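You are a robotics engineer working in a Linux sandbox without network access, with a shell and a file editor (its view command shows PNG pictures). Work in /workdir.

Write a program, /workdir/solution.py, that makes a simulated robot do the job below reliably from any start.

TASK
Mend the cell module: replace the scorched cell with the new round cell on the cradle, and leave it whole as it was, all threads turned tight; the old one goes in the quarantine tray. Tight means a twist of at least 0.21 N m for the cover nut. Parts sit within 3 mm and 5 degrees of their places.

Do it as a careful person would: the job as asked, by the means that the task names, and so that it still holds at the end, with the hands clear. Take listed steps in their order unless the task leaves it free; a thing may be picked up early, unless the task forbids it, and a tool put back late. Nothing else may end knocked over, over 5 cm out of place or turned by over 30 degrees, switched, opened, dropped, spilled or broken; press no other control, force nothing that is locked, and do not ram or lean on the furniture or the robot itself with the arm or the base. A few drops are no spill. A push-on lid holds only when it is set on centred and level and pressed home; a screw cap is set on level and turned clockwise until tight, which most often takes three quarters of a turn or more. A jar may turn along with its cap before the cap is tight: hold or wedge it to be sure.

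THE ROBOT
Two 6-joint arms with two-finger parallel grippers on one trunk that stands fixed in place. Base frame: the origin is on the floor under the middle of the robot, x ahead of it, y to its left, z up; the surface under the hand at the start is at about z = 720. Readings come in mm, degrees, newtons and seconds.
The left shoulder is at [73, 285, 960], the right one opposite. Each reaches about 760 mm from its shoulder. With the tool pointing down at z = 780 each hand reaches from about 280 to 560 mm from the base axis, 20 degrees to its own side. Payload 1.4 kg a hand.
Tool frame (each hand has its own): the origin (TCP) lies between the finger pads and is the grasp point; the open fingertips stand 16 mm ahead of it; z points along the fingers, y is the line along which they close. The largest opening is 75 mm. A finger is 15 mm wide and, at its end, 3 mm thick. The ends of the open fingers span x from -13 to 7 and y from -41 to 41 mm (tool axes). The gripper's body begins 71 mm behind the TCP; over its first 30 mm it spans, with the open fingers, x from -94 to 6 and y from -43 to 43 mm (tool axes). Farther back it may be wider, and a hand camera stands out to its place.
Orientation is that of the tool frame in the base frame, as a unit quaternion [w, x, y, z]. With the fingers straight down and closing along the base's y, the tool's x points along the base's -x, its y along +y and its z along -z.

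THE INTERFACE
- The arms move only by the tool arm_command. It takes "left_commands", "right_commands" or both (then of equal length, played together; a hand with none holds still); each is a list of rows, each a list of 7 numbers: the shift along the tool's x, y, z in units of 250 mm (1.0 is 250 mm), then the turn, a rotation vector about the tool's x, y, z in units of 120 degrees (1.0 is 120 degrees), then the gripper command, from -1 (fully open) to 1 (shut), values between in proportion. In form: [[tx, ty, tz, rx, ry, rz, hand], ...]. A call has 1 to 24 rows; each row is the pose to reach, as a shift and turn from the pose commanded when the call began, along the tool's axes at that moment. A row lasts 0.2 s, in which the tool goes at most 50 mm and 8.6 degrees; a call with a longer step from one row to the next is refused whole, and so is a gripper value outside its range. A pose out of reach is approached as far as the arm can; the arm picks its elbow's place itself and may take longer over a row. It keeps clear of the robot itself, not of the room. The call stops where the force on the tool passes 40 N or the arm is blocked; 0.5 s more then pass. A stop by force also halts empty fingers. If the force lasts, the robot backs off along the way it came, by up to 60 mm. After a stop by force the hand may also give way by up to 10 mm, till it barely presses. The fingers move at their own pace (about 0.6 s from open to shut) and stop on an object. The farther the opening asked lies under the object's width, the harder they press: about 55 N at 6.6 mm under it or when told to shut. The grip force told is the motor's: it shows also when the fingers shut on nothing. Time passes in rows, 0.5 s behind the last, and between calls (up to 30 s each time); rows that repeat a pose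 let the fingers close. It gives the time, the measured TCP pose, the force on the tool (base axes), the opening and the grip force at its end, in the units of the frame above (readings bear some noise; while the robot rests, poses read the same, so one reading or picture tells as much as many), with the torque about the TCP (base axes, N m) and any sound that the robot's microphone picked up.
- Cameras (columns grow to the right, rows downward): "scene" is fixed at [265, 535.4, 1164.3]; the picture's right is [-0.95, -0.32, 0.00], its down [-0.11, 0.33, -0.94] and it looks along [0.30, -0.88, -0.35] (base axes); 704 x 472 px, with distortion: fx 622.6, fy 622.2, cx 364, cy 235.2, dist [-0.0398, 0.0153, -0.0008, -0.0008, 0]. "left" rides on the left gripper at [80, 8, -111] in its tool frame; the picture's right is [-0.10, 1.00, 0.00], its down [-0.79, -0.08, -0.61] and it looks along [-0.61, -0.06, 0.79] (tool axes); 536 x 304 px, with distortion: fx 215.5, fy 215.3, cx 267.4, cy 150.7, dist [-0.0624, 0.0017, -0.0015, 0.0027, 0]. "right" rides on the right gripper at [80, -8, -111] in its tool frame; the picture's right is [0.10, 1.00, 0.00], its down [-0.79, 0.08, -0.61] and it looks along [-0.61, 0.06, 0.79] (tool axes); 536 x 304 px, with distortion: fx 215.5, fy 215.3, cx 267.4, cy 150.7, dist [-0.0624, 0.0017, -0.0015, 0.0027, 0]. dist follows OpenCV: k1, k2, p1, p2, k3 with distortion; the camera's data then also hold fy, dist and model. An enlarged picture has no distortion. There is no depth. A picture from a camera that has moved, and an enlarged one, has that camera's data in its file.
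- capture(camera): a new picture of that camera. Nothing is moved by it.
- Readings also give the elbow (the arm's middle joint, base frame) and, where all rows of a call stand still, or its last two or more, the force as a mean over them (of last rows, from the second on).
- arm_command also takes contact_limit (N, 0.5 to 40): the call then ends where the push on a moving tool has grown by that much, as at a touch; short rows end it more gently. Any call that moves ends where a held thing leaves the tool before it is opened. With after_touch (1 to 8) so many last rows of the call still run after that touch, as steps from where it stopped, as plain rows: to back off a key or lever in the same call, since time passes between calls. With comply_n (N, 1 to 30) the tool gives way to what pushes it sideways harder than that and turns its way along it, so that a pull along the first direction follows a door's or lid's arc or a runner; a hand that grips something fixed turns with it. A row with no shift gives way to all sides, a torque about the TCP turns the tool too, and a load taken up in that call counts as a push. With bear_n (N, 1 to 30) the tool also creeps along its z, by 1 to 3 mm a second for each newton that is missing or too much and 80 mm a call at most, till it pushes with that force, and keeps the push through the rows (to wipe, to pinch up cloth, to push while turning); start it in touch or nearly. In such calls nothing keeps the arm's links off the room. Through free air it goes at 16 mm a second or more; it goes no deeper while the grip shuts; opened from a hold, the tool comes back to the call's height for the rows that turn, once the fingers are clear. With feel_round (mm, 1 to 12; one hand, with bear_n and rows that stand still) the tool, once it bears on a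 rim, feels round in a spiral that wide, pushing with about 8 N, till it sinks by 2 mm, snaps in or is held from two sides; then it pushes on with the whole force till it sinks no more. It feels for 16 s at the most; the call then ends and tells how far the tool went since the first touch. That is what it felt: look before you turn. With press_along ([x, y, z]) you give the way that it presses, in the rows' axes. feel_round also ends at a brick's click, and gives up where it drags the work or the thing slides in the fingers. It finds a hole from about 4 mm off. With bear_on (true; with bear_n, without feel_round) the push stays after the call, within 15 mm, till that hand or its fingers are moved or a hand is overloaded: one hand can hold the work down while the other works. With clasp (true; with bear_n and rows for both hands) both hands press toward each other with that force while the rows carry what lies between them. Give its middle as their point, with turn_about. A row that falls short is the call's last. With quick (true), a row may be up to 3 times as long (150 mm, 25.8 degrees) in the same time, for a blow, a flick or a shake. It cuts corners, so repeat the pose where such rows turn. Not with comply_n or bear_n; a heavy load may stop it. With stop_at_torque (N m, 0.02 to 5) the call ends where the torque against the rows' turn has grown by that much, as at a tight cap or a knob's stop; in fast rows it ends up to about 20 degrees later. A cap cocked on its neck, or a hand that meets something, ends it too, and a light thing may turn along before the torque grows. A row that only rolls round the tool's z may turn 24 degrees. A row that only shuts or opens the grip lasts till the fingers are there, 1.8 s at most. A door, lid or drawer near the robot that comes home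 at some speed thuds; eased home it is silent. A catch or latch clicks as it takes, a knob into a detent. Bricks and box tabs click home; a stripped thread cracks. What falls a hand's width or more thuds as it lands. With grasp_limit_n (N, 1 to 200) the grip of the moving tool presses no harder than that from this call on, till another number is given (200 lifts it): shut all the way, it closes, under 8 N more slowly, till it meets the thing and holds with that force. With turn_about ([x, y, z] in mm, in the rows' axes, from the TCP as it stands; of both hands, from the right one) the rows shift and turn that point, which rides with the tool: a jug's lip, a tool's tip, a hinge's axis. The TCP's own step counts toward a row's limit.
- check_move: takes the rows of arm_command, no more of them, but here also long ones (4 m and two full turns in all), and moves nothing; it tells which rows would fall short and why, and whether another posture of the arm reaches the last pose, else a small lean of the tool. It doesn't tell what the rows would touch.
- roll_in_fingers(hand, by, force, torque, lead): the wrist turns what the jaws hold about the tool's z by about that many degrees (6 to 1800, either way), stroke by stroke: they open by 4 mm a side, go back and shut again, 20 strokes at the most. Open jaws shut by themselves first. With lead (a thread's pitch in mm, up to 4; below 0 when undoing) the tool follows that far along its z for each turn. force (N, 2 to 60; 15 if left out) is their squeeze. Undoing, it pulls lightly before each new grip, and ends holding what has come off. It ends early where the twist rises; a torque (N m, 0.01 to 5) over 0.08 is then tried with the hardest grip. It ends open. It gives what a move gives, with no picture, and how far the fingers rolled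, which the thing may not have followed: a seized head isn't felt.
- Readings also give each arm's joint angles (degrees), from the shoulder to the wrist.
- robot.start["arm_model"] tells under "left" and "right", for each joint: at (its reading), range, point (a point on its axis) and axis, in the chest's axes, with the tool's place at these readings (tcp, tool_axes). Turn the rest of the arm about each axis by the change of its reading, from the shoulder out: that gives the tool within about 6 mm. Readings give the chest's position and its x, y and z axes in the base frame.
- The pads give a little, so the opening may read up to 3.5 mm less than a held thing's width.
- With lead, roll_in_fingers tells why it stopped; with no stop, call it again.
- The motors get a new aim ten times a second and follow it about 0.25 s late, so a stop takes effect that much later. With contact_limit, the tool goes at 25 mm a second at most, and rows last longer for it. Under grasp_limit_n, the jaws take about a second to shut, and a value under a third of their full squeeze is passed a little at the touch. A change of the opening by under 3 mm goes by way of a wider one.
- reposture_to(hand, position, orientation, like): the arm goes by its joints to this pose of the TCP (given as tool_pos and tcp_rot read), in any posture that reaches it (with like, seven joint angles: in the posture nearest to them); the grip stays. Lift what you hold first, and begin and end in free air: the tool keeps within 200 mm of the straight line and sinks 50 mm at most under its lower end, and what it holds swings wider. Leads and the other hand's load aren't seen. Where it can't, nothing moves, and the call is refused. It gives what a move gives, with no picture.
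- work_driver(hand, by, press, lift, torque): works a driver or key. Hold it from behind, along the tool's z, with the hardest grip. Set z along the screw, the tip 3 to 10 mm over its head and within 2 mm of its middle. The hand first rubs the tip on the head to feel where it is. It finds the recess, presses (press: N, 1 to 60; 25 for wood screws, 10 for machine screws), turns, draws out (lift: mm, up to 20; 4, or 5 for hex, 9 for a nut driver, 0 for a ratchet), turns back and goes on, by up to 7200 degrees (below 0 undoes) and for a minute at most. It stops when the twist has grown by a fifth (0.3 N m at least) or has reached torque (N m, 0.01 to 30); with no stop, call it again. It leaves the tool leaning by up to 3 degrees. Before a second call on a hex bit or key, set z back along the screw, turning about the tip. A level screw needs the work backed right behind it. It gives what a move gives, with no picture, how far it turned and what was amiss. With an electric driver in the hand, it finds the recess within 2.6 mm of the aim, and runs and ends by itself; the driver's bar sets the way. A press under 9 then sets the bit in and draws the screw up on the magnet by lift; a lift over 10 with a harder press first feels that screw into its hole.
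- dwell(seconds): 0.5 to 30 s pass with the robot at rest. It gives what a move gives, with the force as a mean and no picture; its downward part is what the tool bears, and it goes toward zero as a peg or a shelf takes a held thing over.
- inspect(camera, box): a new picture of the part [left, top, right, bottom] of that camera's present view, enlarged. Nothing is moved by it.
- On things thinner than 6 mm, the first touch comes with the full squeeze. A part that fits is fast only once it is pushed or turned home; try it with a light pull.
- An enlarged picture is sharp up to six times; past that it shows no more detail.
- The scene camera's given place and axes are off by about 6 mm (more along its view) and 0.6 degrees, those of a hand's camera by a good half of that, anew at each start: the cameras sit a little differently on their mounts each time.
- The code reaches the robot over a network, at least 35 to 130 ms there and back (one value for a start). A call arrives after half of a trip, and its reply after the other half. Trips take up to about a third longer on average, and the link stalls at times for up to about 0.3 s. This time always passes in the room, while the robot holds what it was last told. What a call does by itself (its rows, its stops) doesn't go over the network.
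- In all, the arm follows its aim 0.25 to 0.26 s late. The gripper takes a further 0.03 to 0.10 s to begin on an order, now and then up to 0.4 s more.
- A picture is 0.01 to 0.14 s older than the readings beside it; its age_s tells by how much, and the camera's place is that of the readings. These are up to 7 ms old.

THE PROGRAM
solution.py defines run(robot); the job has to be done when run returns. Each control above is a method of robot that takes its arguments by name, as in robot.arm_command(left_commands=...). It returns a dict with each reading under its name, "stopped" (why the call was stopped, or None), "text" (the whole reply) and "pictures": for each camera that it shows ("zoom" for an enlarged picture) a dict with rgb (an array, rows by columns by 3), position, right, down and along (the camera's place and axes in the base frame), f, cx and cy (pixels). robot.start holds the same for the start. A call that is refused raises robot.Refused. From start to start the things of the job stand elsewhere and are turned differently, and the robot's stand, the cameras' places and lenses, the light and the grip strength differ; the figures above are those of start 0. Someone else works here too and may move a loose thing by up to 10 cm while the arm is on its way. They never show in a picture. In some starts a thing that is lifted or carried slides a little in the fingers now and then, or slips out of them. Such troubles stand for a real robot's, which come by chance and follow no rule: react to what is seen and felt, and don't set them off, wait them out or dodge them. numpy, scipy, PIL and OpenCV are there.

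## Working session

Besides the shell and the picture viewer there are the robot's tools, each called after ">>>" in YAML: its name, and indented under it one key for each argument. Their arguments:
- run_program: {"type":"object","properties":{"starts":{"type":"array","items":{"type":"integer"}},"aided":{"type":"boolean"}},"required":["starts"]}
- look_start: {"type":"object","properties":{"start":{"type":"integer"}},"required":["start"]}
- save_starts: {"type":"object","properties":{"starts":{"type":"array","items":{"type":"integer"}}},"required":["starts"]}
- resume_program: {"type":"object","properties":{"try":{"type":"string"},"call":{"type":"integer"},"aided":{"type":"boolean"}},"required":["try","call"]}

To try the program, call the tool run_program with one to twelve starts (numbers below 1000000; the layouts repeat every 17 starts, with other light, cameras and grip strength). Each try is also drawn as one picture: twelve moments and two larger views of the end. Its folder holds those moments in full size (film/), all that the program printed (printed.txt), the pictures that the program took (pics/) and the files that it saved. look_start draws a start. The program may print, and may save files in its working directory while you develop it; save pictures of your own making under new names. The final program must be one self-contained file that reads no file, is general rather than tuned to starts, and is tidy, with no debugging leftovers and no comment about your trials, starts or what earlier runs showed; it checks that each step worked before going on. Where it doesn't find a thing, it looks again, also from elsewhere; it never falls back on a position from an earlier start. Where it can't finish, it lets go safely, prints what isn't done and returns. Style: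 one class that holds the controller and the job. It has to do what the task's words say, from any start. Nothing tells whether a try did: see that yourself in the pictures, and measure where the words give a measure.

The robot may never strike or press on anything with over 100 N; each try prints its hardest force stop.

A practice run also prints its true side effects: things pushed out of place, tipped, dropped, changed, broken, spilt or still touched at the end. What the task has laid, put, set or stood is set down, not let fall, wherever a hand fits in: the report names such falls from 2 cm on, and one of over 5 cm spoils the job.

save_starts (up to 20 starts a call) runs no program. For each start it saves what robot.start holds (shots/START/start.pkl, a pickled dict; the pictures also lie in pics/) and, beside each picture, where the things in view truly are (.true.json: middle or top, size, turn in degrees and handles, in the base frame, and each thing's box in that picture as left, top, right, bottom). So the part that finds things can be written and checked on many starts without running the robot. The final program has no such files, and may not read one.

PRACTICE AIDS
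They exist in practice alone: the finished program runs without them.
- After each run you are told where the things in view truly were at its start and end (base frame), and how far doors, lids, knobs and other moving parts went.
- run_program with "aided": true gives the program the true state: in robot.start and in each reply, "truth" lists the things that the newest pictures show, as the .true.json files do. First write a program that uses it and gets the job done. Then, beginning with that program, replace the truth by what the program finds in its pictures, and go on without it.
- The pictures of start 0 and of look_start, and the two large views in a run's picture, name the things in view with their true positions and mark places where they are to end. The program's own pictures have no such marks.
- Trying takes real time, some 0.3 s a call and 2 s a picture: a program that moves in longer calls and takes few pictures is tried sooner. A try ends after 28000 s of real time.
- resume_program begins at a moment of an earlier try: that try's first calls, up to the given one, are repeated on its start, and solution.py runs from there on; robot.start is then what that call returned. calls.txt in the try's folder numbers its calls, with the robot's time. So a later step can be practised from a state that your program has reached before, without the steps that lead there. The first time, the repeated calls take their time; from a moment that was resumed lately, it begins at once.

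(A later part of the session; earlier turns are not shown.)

```bash
cd /workdir; ls; wc -l src/*; cat build.sh; cat src/00_head.py src/10_geom.py src/20_shapes.py src/30_parts.py
```

```text
__pycache__
build.sh
m.png
old
pics
runs
shots
solution.py
src
start0
tmp
   11 src/00_head.py
   82 src/10_geom.py
  135 src/20_shapes.py
   55 src/30_parts.py
  134 src/40_kin.py
  166 src/50_vision.py
  131 src/52_find.py
   80 src/54_kinds.py
  176 src/60_control.py
  139 src/62_plan.py
  229 src/64_map.py
   69 src/66_choose.py
  128 src/70_handle.py
   77 src/75_nuts.py
  101 src/80_job.py
 1713 total
#!/bin/bash
# ./build.sh [experiment file]: with an argument adds dev helpers
cd /workdir
if [ -n "$1" ]; then cat $(ls src/*.py | grep -v 99_) tmp/dev.py $1 > solution.py; else cat src/*.py > solution.py; fi
python3 -m py_compile solution.py
"""Replace the scorched cell of the cell module with the new one from the cradle."""
from collections import namedtuple
from types import SimpleNamespace

import cv2
import numpy as np
from scipy.optimize import least_squares
from scipy.spatial.transform import Rotation

X, Y, Z = np.eye(3)
Trouble = RuntimeError


# ---------------------------------------------------------------- rigid motions (mm, degrees)

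def turn(vector):
    """Rotation matrix of a rotation vector in degrees."""
    return cv2.Rodrigues(np.radians(np.asarray(vector, float)))[0]


def angles(rotation):
    """Rotation vector in degrees of a rotation matrix."""
    return np.degrees(Rotation.from_matrix(rotation).as_rotvec())


def frame(rotation=None, place=(0, 0, 0)):
    pose = np.eye(4)
    if rotation is not None:
        pose[:3, :3] = rotation
    pose[:3, 3] = place
    return pose


def shift(x=0.0, y=0.0, z=0.0):
    return frame(None, (x, y, z))


def spin(vector):
    return frame(turn(vector))


def twist(six):
    """Pose from a shift and a rotation vector."""
    return frame(turn(six[3:]), six[:3])


def untwist(pose):
    return np.r_[pose[:3, 3], angles(pose[:3, :3])]


def inv(pose):
    return np.linalg.inv(pose)


def carry(pose, points):
    """Points moved by a pose, or by each of a stack of poses."""
    place = pose[..., :3, 3]
    moved = np.asarray(points, float) @ np.swapaxes(pose[..., :3, :3], -1, -2)
    return moved + (place[..., None, :] if moved.ndim > place.ndim else place)


def blend(first, second, share):
    """The pose that lies a share of the way from one pose to another."""
    rotation = first[:3, :3] @ turn(share * angles(first[:3, :3].T @ second[:3, :3]))
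    return frame(rotation, first[:3, 3] + share * (second[:3, 3] - first[:3, 3]))


def apart(first, second):
    """Distance and angle between two poses."""
    six = untwist(inv(first) @ second)
    return norm(six[:3]), norm(six[3:])


def unit(vector):
    vector = np.asarray(vector, float)
    return vector / np.maximum(np.linalg.norm(vector, axis=-1, keepdims=True), 1e-9)


def norm(vector):
    return float(np.linalg.norm(vector))


def heading(vector):
    return float(np.degrees(np.arctan2(vector[1], vector[0])))


def wrap(degrees):
    return (degrees + 180.0) % 360.0 - 180.0


def between(first, second):
    """Angle between two directions."""
    return float(np.degrees(np.arccos(np.clip(unit(first) @ unit(second), -1, 1))))


# ---------------------------------------------------------------- shapes and their edges

# How the inner side of an edge differs in colour from its outer side.
LIGHT = np.array([1.0, 1.0, 1.0]) / 3
DARK = -LIGHT
RED = np.array([0.7, -0.7, 0.0])
GREEN = np.array([-0.6, 0.9, -0.3])
YELLOW = np.array([0.5, 0.3, -0.8])
ANY = np.zeros(3)

# Solids without a colour hide and obstruct, but their outline is not looked for.
Box = namedtuple("Box", "low high colour", defaults=[None])
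Drum = namedtuple("Drum", "x y radius bottom top colour ends", defaults=[None, (True, True)])
# A mark is a set of edge samples on a surface, with the way that the surface faces.
Shape = namedtuple("Shape", "solids marks", defaults=[()])


def join(*shapes):
    return Shape([solid for shape in shapes for solid in shape.solids],
                 [mark for shape in shapes for mark in shape.marks])


def edge_rows(points, tangents, inward, colour):
    """Edge samples: place, direction, the way to the inner side and its colour."""
    return np.hstack([np.broadcast_to(part, points.shape) for part in (points, tangents, inward, colour)])


def line_rows(start, end, inward, colour, pitch=4.0):
    start, end = np.asarray(start, float), np.asarray(end, float)
    count = max(1, int(norm(end - start) / pitch))
    share = (np.arange(count)[:, None] + 0.5) / count
    return edge_rows(start + share * (end - start), unit(end - start), inward, colour)


def ring(centre, radius, pitch=2.0):
    """Points, outward directions and tangents of a level circle."""
    angle = np.linspace(0, 2 * np.pi, max(16, int(2 * np.pi * radius / pitch)), endpoint=False)
    out = np.c_[np.cos(angle), np.sin(angle), 0 * angle]
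    return np.asarray(centre, float) + radius * out, out, np.cross(Z, out)


def disc_mark(centre, radius, colour, facing=Z):
    points, out, along = ring(centre, radius, 1.5)
    return edge_rows(points, along, -out, colour), facing


def band_mark(centre, radius, colour_above):
    points, out, along = ring(centre, radius)
    return edge_rows(points, along, Z, colour_above), out


def box_outline(box, eye):
    rows, ends = [], np.array([box.low, box.high], float)
    seen = np.array([eye < ends[0], eye > ends[1]])
    for side, axis in np.argwhere(seen):
        for end, other in np.argwhere(~seen):
            if other != axis:
                line = ends.copy()
                line[:, axis], line[:, other] = ends[side, axis], ends[end, other]
                rows.append(line_rows(*line, np.eye(3)[other] * (1 - 2 * end), box.colour))
    return rows


def drum_outline(drum, eye):
    rows, axis = [], np.array([drum.x, drum.y, 0.0])
    toward = (eye - axis) * (1, 1, 0)
    if norm(toward) > drum.radius:
        for sign in (1, -1):
            out = turn(Z * sign * np.degrees(np.arccos(drum.radius / norm(toward)))) @ unit(toward)
            foot = axis + drum.radius * out
            rows.append(line_rows(foot + Z * drum.bottom, foot + Z * drum.top, -out, drum.colour, 2.0))
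    for wanted, height, up in zip(drum.ends, (drum.bottom, drum.top), (-1, 1)):
        if wanted:
            points, out, along = ring(axis + Z * height, drum.radius)
            wall_seen = ((eye - points) * out).sum(1) > 0
            if up * (eye[2] - height) > 0:
                rows.append(edge_rows(points, along, -out, drum.colour)[~wall_seen])
            else:
                rows.append(edge_rows(points, along, -up * Z, drum.colour)[wall_seen])
    return rows


def hidden(shape, eye, points, margin):
    """Which points the shape, grown by the margin, hides from the eye."""
    way = points - eye
    way[np.abs(way) < 1e-9] = 1e-9
    result = np.zeros(points.shape[:-1], bool)
    for solid in shape.solids:
        if isinstance(solid, Box):
            first = (np.subtract(solid.low, margin) - eye) / way
            second = (np.add(solid.high, margin) - eye) / way
            near, far = np.minimum(first, second).max(-1), np.maximum(first, second).min(-1)
        else:
            start = eye[:2] - (solid.x, solid.y)
            square = (way[..., :2] ** 2).sum(-1)
            middle = -(way[..., :2] @ start) / square
            half = np.sqrt(np.maximum(middle ** 2 - (start @ start - (solid.radius + margin) ** 2) / square, 0))
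            first, second = ((height - eye[2]) / way[..., 2] for height in (solid.bottom - margin, solid.top + margin))
            near = np.maximum(middle - half, np.minimum(first, second))
            far = np.minimum(middle + half, np.maximum(first, second))
        result |= (near < far) & (far > 0) & (near < 1)
    return result


def distance(shape, points):
    """Distance of points from the shape, below zero inside it."""
    result = np.full(points.shape[:-1], np.inf)
    for solid in shape.solids:
        if isinstance(solid, Box):
            outside = np.maximum(solid.low - points, points - solid.high)
        else:
            outside = np.stack([np.hypot(points[..., 0] - solid.x, points[..., 1] - solid.y) - solid.radius,
                                np.maximum(solid.bottom - points[..., 2], points[..., 2] - solid.top)], -1)
        result = np.minimum(result, np.linalg.norm(np.maximum(outside, 0), axis=-1) + np.minimum(outside.max(-1), 0))
    return result


def edges(shape, eye):
    """The edge samples of the shape that the eye sees."""
    rows = [part for solid in shape.solids if solid.colour is not None
            for part in (box_outline if isinstance(solid, Box) else drum_outline)(solid, eye)]
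    rows += [part[(unit(eye - part[:, :3]) * facing).sum(1) > 0.2] for part, facing in shape.marks]
    rows = np.vstack(rows + [np.zeros((0, 12))])
    return rows[~hidden(shape, eye, rows[:, :3] + unit(eye - rows[:, :3]) * 1.5, -0.2)]


def corners(shape):
    """Corners of boxes round the shape's solids."""
    spans = [(solid.low, solid.high) if isinstance(solid, Box) else
             ((solid.x - solid.radius, solid.y - solid.radius, solid.bottom),
              (solid.x + solid.radius, solid.y + solid.radius, solid.top)) for solid in shape.solids]
    return np.array([(x, y, z) for span in spans for x in np.array(span)[:, 0] for y in np.array(span)[:, 1]
                     for z in np.array(span)[:, 2]], float)


# ---------------------------------------------------------------- the parts

TABLE = 720.0
TRUNK = Shape([Box((-200, -400, 0), (165, 400, 900))])

# The module's parts share one frame: its origin lies on the table under the middle, x runs along the row of cells.
STUDS = (-94.0, 94.0)
POCKETS = (-56.25, -18.75, 18.75, 56.25)
POCKET_FLOOR, POCKET_RIM, LID_BOTTOM, LID_TOP, STUD_TOP = 10.0, 26.0, 72.0, 104.0, 112.0
BASE = Shape([Box((-110, -27, POCKET_FLOOR), (110, 27, POCKET_RIM), LIGHT), Box((-110, -36, 2), (110, 36, POCKET_FLOOR), DARK)]
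             + [Drum(x, 0, 3, POCKET_RIM, STUD_TOP) for x in STUDS])
SLOTS = [(line_rows(start, end, inward, DARK, 8), Z) for x in np.arange(-60.0, 61, 10) for side in (1, -1)
         for start, end, inward in (((x + 1.6 * side, -17, 104.2), (x + 1.6 * side, 17, 104.2), -side * X),
                                    ((x - 1, 18 * side, 104.2), (x + 1, 18 * side, 104.2), -side * Y))]
# The lid is the cover on the comb, with the links between them; they are handled as one.
COVER = Shape([Box((-110, -27, 84), (110, 27, LID_TOP), LIGHT)], SLOTS)
COMB = Shape([Box((-110, -27, LID_BOTTOM), (110, 27, 84), DARK)])
LID = join(COVER, COMB)

# A nut's origin is the middle of its foot.
NUT_HEIGHT = 18.0
NUT = Shape([Drum(0, 0, 13.65, 5, NUT_HEIGHT, ANY), Drum(0, 0, 9, 0, 5)], [disc_mark((0, 0, NUT_HEIGHT), 3.6, DARK)])

# A cell's origin is its middle, z points to its red end.
CELL = Shape([Drum(0, 0, 15.9, -33.8, 33.8, ANY)],
             [band_mark((0, 0, 13), 16, RED), band_mark((0, 0, -17), 16, LIGHT),
              disc_mark((0, 0, -35), 8.5, ANY, -Z), disc_mark((0, 0, 35), 6.5, ANY)])
CRADLE_AXIS = 21.0
CRADLE = Shape([Box((-30, -26, 0), (30, 26, 5))]
               + [Box((x - 4, y - 5, 5), (x + 4, y + 5, 12.5)) for x in (-22, 22) for y in (-18, 18)])

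TRAY_FLOOR = 4.0
TRAY_OUTLINE = Shape([Box((-65, -50, 0), (65, 50, 35), YELLOW)])
TRAY = Shape([Box((-65, -50, 0), (65, 50, TRAY_FLOOR))] + [Box((x - 2, -50, 0), (x + 2, 50, 35)) for x in (-63, 63)]
             + [Box((-65, y - 2, 0), (65, y + 2, 35)) for y in (-48, 48)])

# The instruction board's origin is the middle of its lower edge; z runs up its face, which leans back.
BOARD_LEAN = 29.0
BOARD_FACE = Shape([Box((-210, 0, 0), (210, 2, 297), LIGHT)])
BOARD = Shape([Box((-213, -3, -60), (213, 120, 300))])


def cell_in_pocket(x, red_up):
    """The part of a seated cell that stands out of its pocket."""
    return Shape([Drum(x, 0, 15.9, POCKET_RIM, 78.8, ANY, (False, True))],
                 [disc_mark((x, 0, 80), 6.5 if red_up else 8.5, ANY)])


def nut_on_stud(x, rise=0.0):
    return Shape([Drum(x, 0, 13.65, LID_TOP + rise + 5, LID_TOP + rise + NUT_HEIGHT)])


WHOLE = join(BASE, LID, *(cell_in_pocket(x, True) for x in POCKETS), *map(nut_on_stud, STUDS))
```

```bash
cd /workdir; cat src/40_kin.py src/50_vision.py src/52_find.py src/54_kinds.py
```

```text
# ---------------------------------------------------------------- the arms and hands

JOINT_LOW = np.array([-148, -88, 14, -88, 2, -118.0])
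JOINT_HIGH = np.array([173, 118, 175, 88, 178, 118.0])
UPPER_ARM, FOREARM, FOREARM_BEND = 264.0, float(np.hypot(245, 60)), heading((245, 60))
# How far each joint trails its aim by friction, either way and per N m of load, and how far its link trails the motor by play.
FRICTION_LAG = np.array([[0.42, 0.25, 0.7, 0.5, 0.6, 0.65], [0.42, 0.2, 1.0, 0.5, 0.6, 0.65]])
LOAD_LAG = np.array([0, 0.1, 0, 0.55, 0, 0])
PLAY = np.array([0.24, 0.05, 0.03, 0.03, 0.11, 0.09])
LEAST_STEP = np.array([0.2, 0.25, 0.12, 0.06, 0.06, 0.1])
STIFFNESS = np.array([75, 75, 75, 10, 10, 10.0])
USUAL_ERRORS = np.r_[np.zeros(6), 0.05, 0.05, 0.4, PLAY]
OPENING = 75.0


def hinge(axis, degrees, then):
    """A stack of poses: a turn about one axis, then a shift."""
    first, second = (axis + 1) % 3, (axis + 2) % 3
    pose = np.tile(np.eye(4), np.shape(degrees) + (1, 1))
    cos, sin = np.cos(np.radians(degrees)), np.sin(np.radians(degrees))
    pose[..., first, first], pose[..., first, second] = cos, -sin
    pose[..., second, first], pose[..., second, second] = sin, cos
    return pose @ shift(*then)


def links(arm, joints):
    """Frames at the shoulder, elbow, wrist, the hand's root and the tool, for one set of joint angles or many."""
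    angle = np.moveaxis(np.asarray(joints, float), -1, 0)
    shoulder = shift(*arm.root) @ hinge(2, -arm.side * angle[0], (20, 0, 0))
    elbow = shoulder @ hinge(1, angle[1], (0, 0, UPPER_ARM))
    wrist = elbow @ hinge(1, angle[2] - 90, (245, 0, 60))
    hand = wrist @ hinge(1, angle[3] - 90, (0, 0, -74))
    tool = hand @ hinge(0, arm.side * (angle[4] - 90), (0, 0, 0)) @ hinge(2, arm.side * angle[5], (-44, 0, -166.3))
    return shoulder, elbow, wrist, hand, tool @ np.diag([-1.0, 1, -1, 1])


def forward(arm, joints):
    return links(arm, joints)[-1]


def inverse(arm, pose):
    """Joint angles for one tool pose or many; nan where it is out of reach."""
    x, z = pose[..., :3, 0], pose[..., :3, 2]
    hand = pose[..., :3, 3] - 166.3 * z - 44 * x - arm.root
    out = unit(hand * (1, 1, 0))
    side = np.cross(Z, out)
    pitch = np.arctan2((z * out).sum(-1), -z[..., 2])
    lower = np.sin(pitch)[..., None] * out - np.cos(pitch)[..., None] * Z
    wrist = hand - 74 * lower
    reach, height = (wrist * out).sum(-1) - 20, wrist[..., 2]
    with np.errstate(invalid="ignore"):
        bend = np.arccos((reach ** 2 + height ** 2 - UPPER_ARM ** 2 - FOREARM ** 2) / (2 * UPPER_ARM * FOREARM))
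    lift = np.arctan2(reach, height) - np.arctan2(FOREARM * np.sin(bend), UPPER_ARM + FOREARM * np.cos(bend))
    elbow = bend + np.radians(FOREARM_BEND)
    back = np.cross(side, lower)
    roll = np.arctan2((np.cross(back, x) * z).sum(-1), (back * x).sum(-1))
    swing = np.arcsin(np.clip((z * side).sum(-1), -1, 1))
    return np.degrees(np.stack([-arm.side * np.arctan2(out[..., 1], out[..., 0]), lift, elbow,
                                np.pi - pitch - lift - elbow, np.pi / 2 + arm.side * swing, -arm.side * roll], -1))


def leeway(joints):
    """Degrees to the nearest joint limit, the stretched elbow counting as a limit; below zero if out of reach."""
    room = np.minimum(joints - JOINT_LOW, JOINT_HIGH - joints) - (0, 0, 10, 0, 0, 0)
    return np.nan_to_num(room.min(-1), nan=-99.0)


def gravity_load(arm, joints):
    """Rough torque of the arm's own weight on the shoulder, elbow and wrist (N m)."""
    shoulder, elbow, wrist, _, tool = links(arm, joints)
    weights = ((elbow[..., :3, 3], 15.0), (wrist[..., :3, 3], 10.0), (carry(tool, (-44, 0, -130)), 10.0))
    return np.stack([sum(weight * ((place - joint[..., :3, 3]) * shoulder[..., :3, 0]).sum(-1)
                         for place, weight in weights[first:]) / 1000
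                     for first, joint in enumerate((shoulder, elbow, wrist))], -1)


def joint_errors(arm, joints, play=0.0, terms=None):
    """How far the links stand from the read joint angles: zero errors, sag under weight, and play."""
    terms = arm.terms if terms is None else terms
    sag = np.zeros(np.shape(joints))
    sag[..., 1:4] = terms[6:9] * gravity_load(arm, np.nan_to_num(joints))
    return terms[:6] + sag - play * terms[9:15]


def solve(arm, pose):
    """The joint readings at which the tool truly has this pose."""
    joints = inverse(arm, pose)
    return joints - joint_errors(arm, joints - arm.terms[:6])


def pointing_down(place, yaw, lean=0.0):
    """A tool pose with the camera behind the fingers as seen along yaw, and the fingers leaning that way."""
    return frame(turn(yaw * Z) @ turn(-lean * Y) @ np.diag([-1.0, 1, -1]), place)


def finger_outline(gap):
    """The edges of the two fingers that the hand's camera sees against the background."""
    lines = (((5.6, 3.5, 13.6), (5.6, 7.67, -9.2), -Y), ((5.5, 8.75, -12.6), (5.5, 17.5, -32.7), -Y),
             ((3.7, 0.2, 16.2), (-4.8, 0.2, 16.3), Y), ((-8.26, 0.22, 13.8), (-17.7, 0.22, 3.8), Y),
             ((5.7, 0.8, 15.6), (5.7, 2.4, 15.6), -Z))
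    return Shape([], [(line_rows((start + Y * gap / 2) * mirror, (end + Y * gap / 2) * mirror, inward * mirror, ANY, 1.0),
                       unit(X - Z)) for start, end, inward in lines for mirror in ((1, 1, 1), (1, -1, 1))])


def hand_hulls(gap):
    """Corners of convex pieces that together cover the hand as its camera sees it."""
    tip = [(6.5, -1, 17.5), (6.5, 4.5, 17.5), (-6, -1, 17.5), (-6, 4.5, 17.5), (6.5, 9.5, -11), (6.5, -1, -11),
           (-36, -1, -9), (-36, 9.5, -9)]
    root = tip[4:] + [(x, y, z) for x in (6.5, -98) for y in (-1, 29) for z in (-51, -71)]
    body = [(x, y, z) for x in (7, -96) for y in (-48, 48) for z in (-60, -105)]
    return [(np.array(part) + Y * gap / 2) * (1, side, 1) for part in (tip, root) for side in (1, -1)] + [np.array(body)]


def hand_balls(gap):
    """Balls (x, y, z, radius) in the tool's axes that fill the fingers, the hand and its camera."""
    finger = [(x, 1.7, 14.6, 1.7) for x in (4, 0, -4)] + [(x, 2.3, 8, 2.3) for x in (3.3, -4, -11)]
    finger += [(x, 3, 0, 3) for x in (2.6, -8, -19)] + [(x, 4.2, -11, 4.2) for x in (1.5, -10, -21, -32)]
    finger += [(x, 7, -25, 7) for x in (-1, -15, -30, -45)] + [(x, 9, -40, 9) for x in (-3, -20, -40, -60)]
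    finger += [(x, 11, -60, 11) for x in (-5, -25, -45, -65, -86)]
    finger = np.array(finger) + (0, gap / 2, 0, 0)
    body = [(x, y, -79, 15) for x in (-8, -32, -56, -81) for y in (-30, 0, 30)] + [(-84, 0, -103, 14)]
    body += [(-44, 0, z, 31) for z in (-110, -140, -170, -200)]
    camera = [(x, 0, -124, 10) for x in (0, 20, 40, 60)] + [(86, y, -120, 17) for y in (-7, 7)]
    return np.vstack([finger, finger * (1, -1, 1, 1), body, camera])


def arm_balls(arm, joints):
    """Centres and radii of balls that fill the forearm and the wrist."""
    _, elbow, wrist, hand, _ = links(arm, joints)
    forearm = carry(wrist, [(-share * 245, 0, -share ** 3 * 60) for share in np.linspace(0, 1, 6)])
    motor = carry(hand, [(45, 0, 0), (45, 0, 40)])
    return np.concatenate([forearm, motor], -2), np.array([46.0] * 6 + [40.0] * 2)


# ---------------------------------------------------------------- pictures

def make_view(picture):
    """A picture with its lens; pose is the camera's place as the readings give it."""
    rgb = np.ascontiguousarray(picture["rgb"]).astype(np.float32)
    axes = np.array([picture["right"], picture["down"], picture["along"]], float).T
    return SimpleNamespace(rgb=cv2.GaussianBlur(rgb, (0, 0), 0.8), size=np.array(rgb.shape[1::-1]), hulls=[],
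                           pose=frame(Rotation.from_matrix(axes).as_matrix(), picture["position"]),
                           focal=np.array([picture["f"], picture.get("fy", picture["f"])], float),
                           centre=np.array([picture["cx"], picture["cy"]], float),
                           dist=np.array(picture.get("dist", np.zeros(5)), float))


def project(view, points):
    """Pixels of points given in the camera's axes; those outside its cone land far off the picture."""
    depth = np.maximum(points[..., 2], 1e-3)
    x, y = points[..., 0] / depth, points[..., 1] / depth
    k1, k2, p1, p2, k3 = view.dist
    square = x * x + y * y
    radial = 1 + square * (k1 + square * (k2 + square * k3))
    flat = np.stack([x * radial + 2 * p1 * x * y + p2 * (square + 2 * x * x),
                     y * radial + p1 * (square + 2 * y * y) + 2 * p2 * x * y], -1)
    return np.where(((depth > 1) & (square < 3.5))[..., None], flat * view.focal + view.centre, -1e4)


def in_sight(view, points, border=2.0):
    """Which points, given in the camera's axes, lie in the picture and not behind the camera's own hand."""
    pixels = project(view, points)
    result = ((pixels > border) & (pixels < view.size - 1 - border)).all(-1)
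    flat = points[..., :2] / np.maximum(points[..., 2:], 1e-3)
    for hull in view.hulls:
        rim = cv2.convexHull((hull[:, :2] / hull[:, 2:]).astype(np.float32))[:, 0]
        inward = (np.roll(rim, -1, 0) - rim)[:, ::-1] * (-1, 1)
        result &= (flat @ inward.T < (rim * inward).sum(1)).any(-1)
    return result


def colours(view, pixels):
    grid = np.asarray(pixels, np.float32)
    found = cv2.remap(view.rgb, grid.reshape(len(grid), -1, 2), None, cv2.INTER_LINEAR, borderMode=cv2.BORDER_REPLICATE)
    return found.reshape(grid.shape[:-1] + (3,))


def unscreened(points, eye, screens, margin=0.5):
    """Which points no screen, a (shape, pose) pair, hides from the eye."""
    result = np.ones(points.shape[:-1], bool)
    for shape, pose in screens:
        result &= ~hidden(shape, carry(inv(pose), eye), carry(inv(pose), points), margin)
    return result


def match_edges(view, shape, pose, screens, millimetres):
    """For each edge sample in sight, the best fitting edge of the picture within so many millimetres across it."""
    rows = edges(shape, inv(pose)[:3, 3])
    points = carry(pose, rows[:, :3])
    keep = in_sight(view, points, 4) & unscreened(points, np.zeros(3), screens)
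    if keep.sum() < 8:
        return None
    rows, points = rows[keep], points[keep]
    pixels = project(view, points)
    along = unit(project(view, points + 0.2 * rows[:, 3:6] @ pose[:3, :3].T) - pixels)
    across = along[:, ::-1] * (1, -1)
    inner = project(view, points + 0.2 * rows[:, 6:9] @ pose[:3, :3].T) - pixels
    across *= np.where((inner * across).sum(1) < 0, -1, 1)[:, None]
    scale = view.focal[0] / points[:, 2]
    width = max(2.0, millimetres * np.median(scale))
    step = max(0.5, width / 20)
    offsets = np.arange(-np.ceil(width / step) - 3, np.ceil(width / step) + 4) * step
    line = pixels[:, None] + offsets[None, :, None] * across[:, None]
    profile = np.sqrt(sum(colours(view, line + side * along[:, None]) for side in (-1.5, 0, 1.5)) / 3 + 4)
    slope = profile[:, 4:] + profile[:, 3:-1] - profile[:, 1:-3] - profile[:, :-4]
    offsets, colour = offsets[3:-3], rows[:, 9:]
    answer = np.where(colour.any(1)[:, None], np.einsum("nkc,nc->nk", slope, colour), np.linalg.norm(slope, axis=2) / 1.7)
    middle = answer[:, 1:-1]
    peaks = np.where((middle >= answer[:, :-2]) & (middle > answer[:, 2:]), middle, 0)
    best = np.argmax(np.sqrt(np.maximum(peaks, 0)) * np.exp(-0.5 * (offsets / width) ** 2), 1)
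    each = np.arange(len(rows))
    before, peak, after = (answer[each, best + k] for k in range(3))
    exact = offsets[best] + step * np.clip(0.5 * (before - after) / (before - 2 * peak + after - 1e-9), -1, 1)
    return SimpleNamespace(points=rows[:, :3], found=pixels + exact[:, None] * across, across=across, scale=scale,
                           strength=np.clip((peaks[each, best] - 0.2) / 0.6, 0, 1))


def fit_edges(view, shape, guess, spread, reach, screens=(), pivot=(0, 0, 0)):
    """Refine the pose of a shape on the edges of a picture; poses are given as view.pose is.

    spread is the doubt of the guess: three shifts and three turns in the shape's axes, about the pivot.
    reach is how far an edge is looked for at first. support is the share of the edges in sight that were found.
    """
    to_camera = inv(view.pose)
    screens = [(screen, to_camera @ pose) for screen, pose in screens]
    start = pose = to_camera @ guess @ shift(*pivot)
    spread, back = np.asarray(spread, float), inv(shift(*pivot))
    for millimetres in np.geomspace(reach, 0.6, 3 + int(2 * np.log2(reach))):
        match = match_edges(view, shape, pose @ back, screens, millimetres)
        if match is None:
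            return SimpleNamespace(pose=guess, support=0.0, count=0)

        def misses(trial):
            return ((project(view, carry(trial @ back, match.points)) - match.found) * match.across).sum(1) / match.scale

        for tight in (1.0, 0.6, 0.4):
            miss = misses(pose)
            slopes = np.stack([(misses(pose @ twist(0.01 * step)) - miss) / 0.01 for step in np.eye(6)], 1)
            width = np.maximum(tight * millimetres, np.hypot(0.25, 0.6 / match.scale))
            weight = match.strength / (1 + (miss / width) ** 2) ** 2 / width ** 2 * (np.abs(slopes).max(1) < 50)
            normal = (slopes.T * weight) @ slopes + np.diag(spread ** -2)
            pull = (slopes.T * weight) @ miss + untwist(inv(start) @ pose) / spread ** 2
            pose = pose @ twist(-np.linalg.solve(normal, pull))
    hits = (np.abs(misses(pose)) < 0.35 + 1 / match.scale) & (match.strength > 0.2)
    return SimpleNamespace(pose=view.pose @ pose @ back, support=float(hits.mean()), count=int(hits.sum()),
                           doubt=np.sqrt(np.diag(inv(normal))), points=match.points, hits=hits)


def plan_view(view, height, centre, half, pitch=1.0):
    """The picture redrawn on a level plane; also where it shows that plane, and the place of each pixel."""
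    steps = np.arange(-half, half + pitch / 2, pitch)
    grid = np.stack(np.broadcast_arrays(centre[0] + steps[None], centre[1] + steps[:, None], height), -1)
    points = carry(inv(view.pose), grid)
    return colours(view, project(view, points)), in_sight(view, points), grid


def blobs(mask, grid, smallest, largest):
    """Middle, long direction, length and width of the patches of a plan view with so many pixels."""
    _, labels, stats, _ = cv2.connectedComponentsWithStats(mask.astype(np.uint8))
    found = []
    for label in np.flatnonzero((stats[1:, 4] > smallest) & (stats[1:, 4] < largest)) + 1:
        points = grid[labels == label]
        values, vectors = np.linalg.eigh(np.cov(points.T))
        length, width = np.sqrt(12 * np.maximum(values[[2, 1]], 0))
        found.append(SimpleNamespace(middle=points.mean(0), way=vectors[:, 2], length=length, width=width, points=points))
    return found


def lid_guesses(view, height, centre, half):
    """Poses of the lid that agree with a row of dark slots at about this height."""
    rgb, shown, grid = plan_view(view, height, centre, half)
    grey = rgb.mean(2)
    ground = cv2.morphologyEx(grey, cv2.MORPH_CLOSE, np.ones((7, 7), np.uint8))
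    bars = [bar for bar in blobs((grey < 0.84 * ground) & shown, grid, 50, 260) if 27 < bar.length < 46 and bar.width < 6.5]
    row = []
    for bar in bars:
        side = np.cross(bar.way, Z)
        near = [other for other in bars if abs(other.way @ bar.way) > 0.98 and norm(other.middle - bar.middle) < 140
                and abs((other.middle - bar.middle) @ bar.way) < 3 + 0.2 * norm(other.middle - bar.middle)]
        if len(near) > len(row):
            row, level = sorted(near, key=lambda other: other.middle @ side), np.c_[side, bar.way, Z]
    if len(row) < 4:
        return []
    gaps = np.diff([bar.middle @ level[:, 0] for bar in row])
    run = max(np.split(np.arange(len(row)), np.flatnonzero(np.abs(gaps / np.median(gaps) - 1) > 0.25) + 1), key=len)
    if not (4 <= len(run) <= 13 and 7.5 < np.median(gaps) < 13):
        return []
    row, numbers = [row[index] for index in run], np.arange(len(run))
    ends = np.array([bar.middle + sign * level[:, 1] * bar.length / 2 for bar in row for sign in (1, -1)])
    eye, start = view.pose[:3, 3], frame(level, ends.mean(0))
    model = np.array([(10 * number, 18 * sign, LID_TOP) for number in numbers for sign in (1, -1)])
    middle = model.mean(0)

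    def misses(six):
        return np.r_[400 * (unit(carry(start @ twist(six), model - middle) - eye) - unit(ends - eye)).ravel(), six[3:] / 2]

    pose = start @ twist(least_squares(misses, np.zeros(6)).x) @ shift(*-middle)
    return [pose @ shift(60 - 10 * first) for first in range(int(13 - numbers[-1]))]


def level(x, y, yaw=0.0, height=0.0):
    """An upright pose at some height over the table."""
    return frame(turn(Z * yaw), (x, y, TABLE + height))


def painted(rgb, paint):
    """Which colours count as red, green, brown or yellow."""
    low, high, strength = {"red": (-16, 12, 0.42), "green": (85, 165, 0.25), "brown": (14, 52, 0.3),
                           "yellow": (36, 64, 0.5)}[paint]
    hue, purity, value = cv2.cvtColor(np.float32(rgb).reshape(-1, 1, 3) / 255, cv2.COLOR_RGB2HSV)[:, 0].T
    return ((low < wrap(hue)) & (wrap(hue) < high) & (purity > strength) & (value > 0.07)).reshape(np.shape(rgb)[:-1])


def at_height(view, point, height):
    """Where the camera's ray through a point meets a level."""
    eye = view.pose[:3, 3]
    return eye + (point - eye) * (height - eye[2]) / (point[2] - eye[2])


def cell_likeness(view, poses, body, screens=()):
    """For each pose, how well the picture shows there a cell's red band, its body in this paint and its black band."""
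    poses = np.asarray(poses)
    eye = carry(inv(poses), view.pose[:3, 3][None])[:, 0]
    around = np.arctan2(eye[:, 1], eye[:, 0])[:, None, None] + np.radians([-35, 0, 35])[:, None]
    spots = np.stack(np.broadcast_arrays(16 * np.cos(around), 16 * np.sin(around), np.array([29, 19, 7, -2, -11, -22, -30.0])), -1)
    points = carry(poses, spots.reshape(len(poses), -1, 3))
    local = carry(inv(view.pose), points)
    shown = in_sight(view, local) & unscreened(points, view.pose[:3, 3], screens)
    rgb, band = colours(view, project(view, local)), np.tile([0, 0, 1, 1, 1, 2, 2], 3)
    red, middle = painted(rgb, "red"), painted(rgb, body)
    right = np.where(band == 0, red, np.where(band == 1, middle, ~red & ~painted(rgb, "green")))
    shares = [(right & shown & (band == k)).sum(1) / np.maximum((shown & (band == k)).sum(1), 2) for k in range(3)]
    return shares[0] * shares[1] * (0.5 + 0.5 * shares[2])


def lying(place, yaw):
    """The pose of a cell that lies with its red end toward yaw."""
    return frame(turn(Z * yaw) @ turn(Y * 90), place)


def standing(place, red_up):
    return frame(np.eye(3) if red_up else turn(X * 180), place)


def cell_guesses(view, body, centre, half, floor=0.0, screens=()):
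    """The likeliest poses of a cell, lying or standing, at the patches of its body's paint."""
    rgb, shown, grid = plan_view(view, TABLE + 30, centre, half, 2.0)
    guesses = []
    for patch in blobs(painted(rgb, body) & shown, grid, 25, 1200):
        toward, poses = unit(view.pose[:3, 3] - patch.middle), []
        for pose in [lying((0, 0, 16), yaw) for yaw in range(0, 360, 15)] + [standing((0, 0, 35), up) for up in (True, False)]:
            skin = 12 * unit(np.cross(pose[:3, 2], np.cross(toward, pose[:3, 2]))) - 2 * pose[:3, 2]
            poses.append(frame(pose[:3, :3], at_height(view, patch.middle, TABLE + floor + pose[2, 3] + skin[2]) - skin))
        likeness = cell_likeness(view, poses, body, screens)
        best = [np.argmax(likeness[:-2] + 0.3 * (np.roll(likeness[:-2], 1) + np.roll(likeness[:-2], -1))), -2, -1]
        guesses += [(likeness[index], poses[index]) for index in best if likeness[index] > 0.3]
    return [pose for _, pose in sorted(guesses, key=lambda guess: -guess[0])[:5]]


def nut_guesses(view, centre, half):
    """Poses of a nut standing on the table at the dark patches of about its size."""
    rgb, shown, grid = plan_view(view, TABLE + 14, centre, half, 1.5)
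    grey = rgb.max(2)
    ground = cv2.morphologyEx(grey, cv2.MORPH_CLOSE, np.ones((35, 35), np.uint8))
    dark = cv2.morphologyEx(((grey < 0.72 * ground) & shown).astype(np.uint8), cv2.MORPH_OPEN, np.ones((5, 5), np.uint8))
    return [level(*patch.middle[:2]) for patch in blobs(dark, grid, 130, 700) if patch.length < 50]


def tray_guesses(view, centre, half):
    """Poses of the tray at the large yellow patches."""
    rgb, shown, grid = plan_view(view, TABLE + 22, centre, half, 4.0)
    guesses = []
    for patch in blobs(painted(rgb, "yellow") & shown, grid, 300, 1900):
        middle, size, yaw = cv2.minAreaRect(patch.points[:, :2].astype(np.float32))
        if 50 < min(size) and max(size) < 210:
            guesses += [level(*middle, yaw + quarter) for quarter in (0, 90)]
    return guesses


def tone(rgb):
    """Brightness and warmth of colours."""
    total = rgb.sum(-1) + 1
    return np.stack([np.log(total), (rgb[..., 0] - rgb[..., 2]) / total], -1)


def table_map(views, module):
    """A grid of the table's level, where bare table was seen on it, and where something brighter was."""
    plans = [plan_view(view, TABLE, (600, 0), 650, 5.0) for view in views]
    grid = plans[0][2]
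    beside = np.abs(distance(BASE, carry(inv(module), grid)) - 40) < 25
    bare, bright = np.zeros((2,) + beside.shape, bool)
    for hand in {view.hand for view in views}:
        own = [(tone(cv2.blur(rgb, (3, 3))), shown, view) for (rgb, shown, _), view in zip(plans, views) if view.hand == hand]
        samples = np.vstack([tones[shown & beside & unscreened(grid, view.pose[:3, 3], [(WHOLE, module)], 8)]
                             for tones, shown, view in own])
        for tones, shown, _ in own if len(samples) else ():
            light, warmth = np.moveaxis(tones - np.median(samples, 0), -1, 0)
            bare |= shown & (np.abs(warmth) < 0.017) & (light > -0.6) & (light < 0.45)
            bright |= shown & (light > 0.25) & (warmth > 0.017)
    bare = cv2.morphologyEx(bare.astype(np.uint8), cv2.MORPH_OPEN, np.ones((5, 5), np.uint8))
    labels = cv2.connectedComponents(bare)[1]
    return grid, (bare > 0) & np.isin(labels, labels[beside]), bright


def board_guesses(grid, bare, bright):
    """Poses of the instruction board at the long straight borders that have table before them and white behind."""
    rim = (cv2.dilate(bare.astype(np.uint8), np.ones((3, 3), np.uint8)) > 0) & ~bare
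    rim &= cv2.dilate((bright & ~bare).astype(np.uint8), np.ones((3, 3), np.uint8)) > 0
    pixels, guesses = np.argwhere(rim), []
    for _ in range(5):
        best = np.zeros(len(pixels), bool)
        for yaw in np.arange(-80.0, 81, 1.5):
            back = turn(Z * yaw) @ X
            behind = np.clip(pixels + np.round(3 * back[1::-1]).astype(int), 0, len(bare) - 1)
            depth = np.where(bare[tuple(behind.T)], -1e3, grid[tuple(pixels.T)] @ back)
            counts = np.convolve(np.histogram(depth, np.arange(200, 1100, 4))[0], np.ones(3), "same")
            near = np.abs(depth - 202 - 4 * counts.argmax()) < 6
            if near.sum() > best.sum():
                best, facing = near, yaw
        if best.sum() < 25:
            break
        pose = level(*grid[tuple(pixels[best].T)].mean(0)[:2], facing - 90)
        along = carry(inv(pose), grid[tuple(pixels[best].T)])[:, 0]
        middles = np.arange(along.min() - 200, along.max() + 200, 5)
        counts = (np.abs(along - middles[:, None]) < 208).sum(1)
        fitting = middles[counts >= counts.max() - 1]
        guesses += [pose @ shift(x) @ spin(-X * BOARD_LEAN) for x in np.linspace(fitting[0], fitting[-1], 3)]
        pixels = pixels[~best]
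    return guesses


# ---------------------------------------------------------------- what is handled, and how

# look is the shape whose edges are fitted; spread is the doubt of a guess.
Kind = namedtuple("Kind", "look body middle spread weight balls", defaults=[0.0, ()])
# pose is the tool's in the part's axes; the fingers come with this opening and close on this width.
Grasp = namedtuple("Grasp", "pose width opening cost", defaults=[0.0])
KINDS = {"module": Kind(None, None, (0, 0, 80), (5, 5, 6, 2, 2, 3)),
         "tray": Kind(TRAY_OUTLINE, TRAY, (0, 0, 20), (12, 12, 6, 1, 1, 10)),
         "lid": Kind(LID, LID, (0, 0, 90), (5, 5, 6, 2, 2, 3), 3.6,
                     [(x, y, 88, 16) for x in np.linspace(-96, 96, 9) for y in (-13, 13)]),
         "nut": Kind(NUT, NUT, (0, 0, 11), (5, 5, 3, 0.7, 0.7, 0.01), 0.1, [(0, 0, 11, 14), (0, 0, 7, 7)]),
         "cell": Kind(CELL, CELL, (0, 0, 0), (6, 6, 6, 2, 2, 0.01), 1.2, [(0, 0, z, 17) for z in (-20, 0, 20)])}
NUTS = dict(zip(("left nut", "right nut"), STUDS))
PAINT = {"old cell": "brown", "new cell": "green"}
SPINS = np.array([spin(Z * angle) for angle in range(0, 360, 10)])


def kind_of(name):
    return KINDS[name.split()[-1]]


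def spins_of(name):
    """The turns about its own axis that leave a part as it was."""
    return SPINS[:1] if name == "lid" else SPINS


def pinch(height, slant, depth=8.0):
    """The tool's pose in a part's axes: it grips the z axis at this height, its own z turned away from it by slant."""
    return shift(z=height) @ spin(Y * slant) @ shift(2.5, 0, -depth)


def from_above(tips, lean):
    """A pinch from above that leans the camera down and has the fingertips at this height."""
    return pinch(tips + 8.3 * np.cos(np.radians(lean)) + 8.1 * abs(np.sin(np.radians(lean))), 180 - lean)


def nut_grasp(lean):
    return Grasp(from_above(5.5, lean), 27.3, 42.0)


def cell_grasps():
    """Grasps over either end, slanted ones on the side, and the one from end to end."""
    grasps = [Grasp(spin(X * quarter) @ pinch(0, 0), 70.0, OPENING, 10.0) for quarter in (90, -90)]
    for end, way in ((0, -1), (180, 1)):
        for slant in (-30, -20, -10, 0, 10, 20, 30):
            grasps.append(Grasp(pinch(way * 23 * np.cos(np.radians(slant)), end + slant), 32.0, 46.0, abs(slant) / 5))
        for slant in (-62, -55, -48, -40, 40, 48, 55, 62, 75, 90, 105):
            grasps += [Grasp(pinch(way * share * np.cos(np.radians(slant)), end + slant, 10), 32.0, 44.0, 6.0) for share in (5, 18)]
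    return grasps


def lid_grasps():
    """Grasps that take cover and comb together."""
    return [Grasp(spin(Z * half) @ from_above(LID_BOTTOM + 2.5, lean), 54.0, OPENING, abs(lean) / 4)
            for half in (0, 180) for lean in range(-15, 31, 5)]


def resting(name, pose, height):
    """The pose of a part at rest that is nearest to a measured one, its middle at this height."""
    middle = np.array(kind_of(name).middle, float)
    place = np.r_[carry(pose, middle)[:2], height]
    if name in PAINT:
        return standing(place, pose[2, 2] > 0) if abs(pose[2, 2]) > 0.7 else lying(place, heading(pose[:3, 2]))
    return frame(turn(Z * (0 if name in NUTS else heading(pose[:3, 0]))), place - middle)


def lookouts(arm):
    """High poses from which the hand's camera sees the table; the arm waits in the last one."""
    return [solve(arm, pointing_down((x, y * arm.side, z), yaw * arm.side, lean)) for x, y, z, yaw, lean in
            ((380, 110, 1020, 0, 24), (330, 200, 990, -15, 0), (340, 420, 1000, 12, 6), (310, 380, 1020, -12, 24))]


def spread_out(points, count, first=0):
    """Indices of so many points that lie far from each other."""
    chosen = [first]
    while len(chosen) < min(count, len(points)):
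        chosen.append(int(np.linalg.norm(points[:, None] - points[chosen], axis=2).min(1).argmax()))
    return chosen
```

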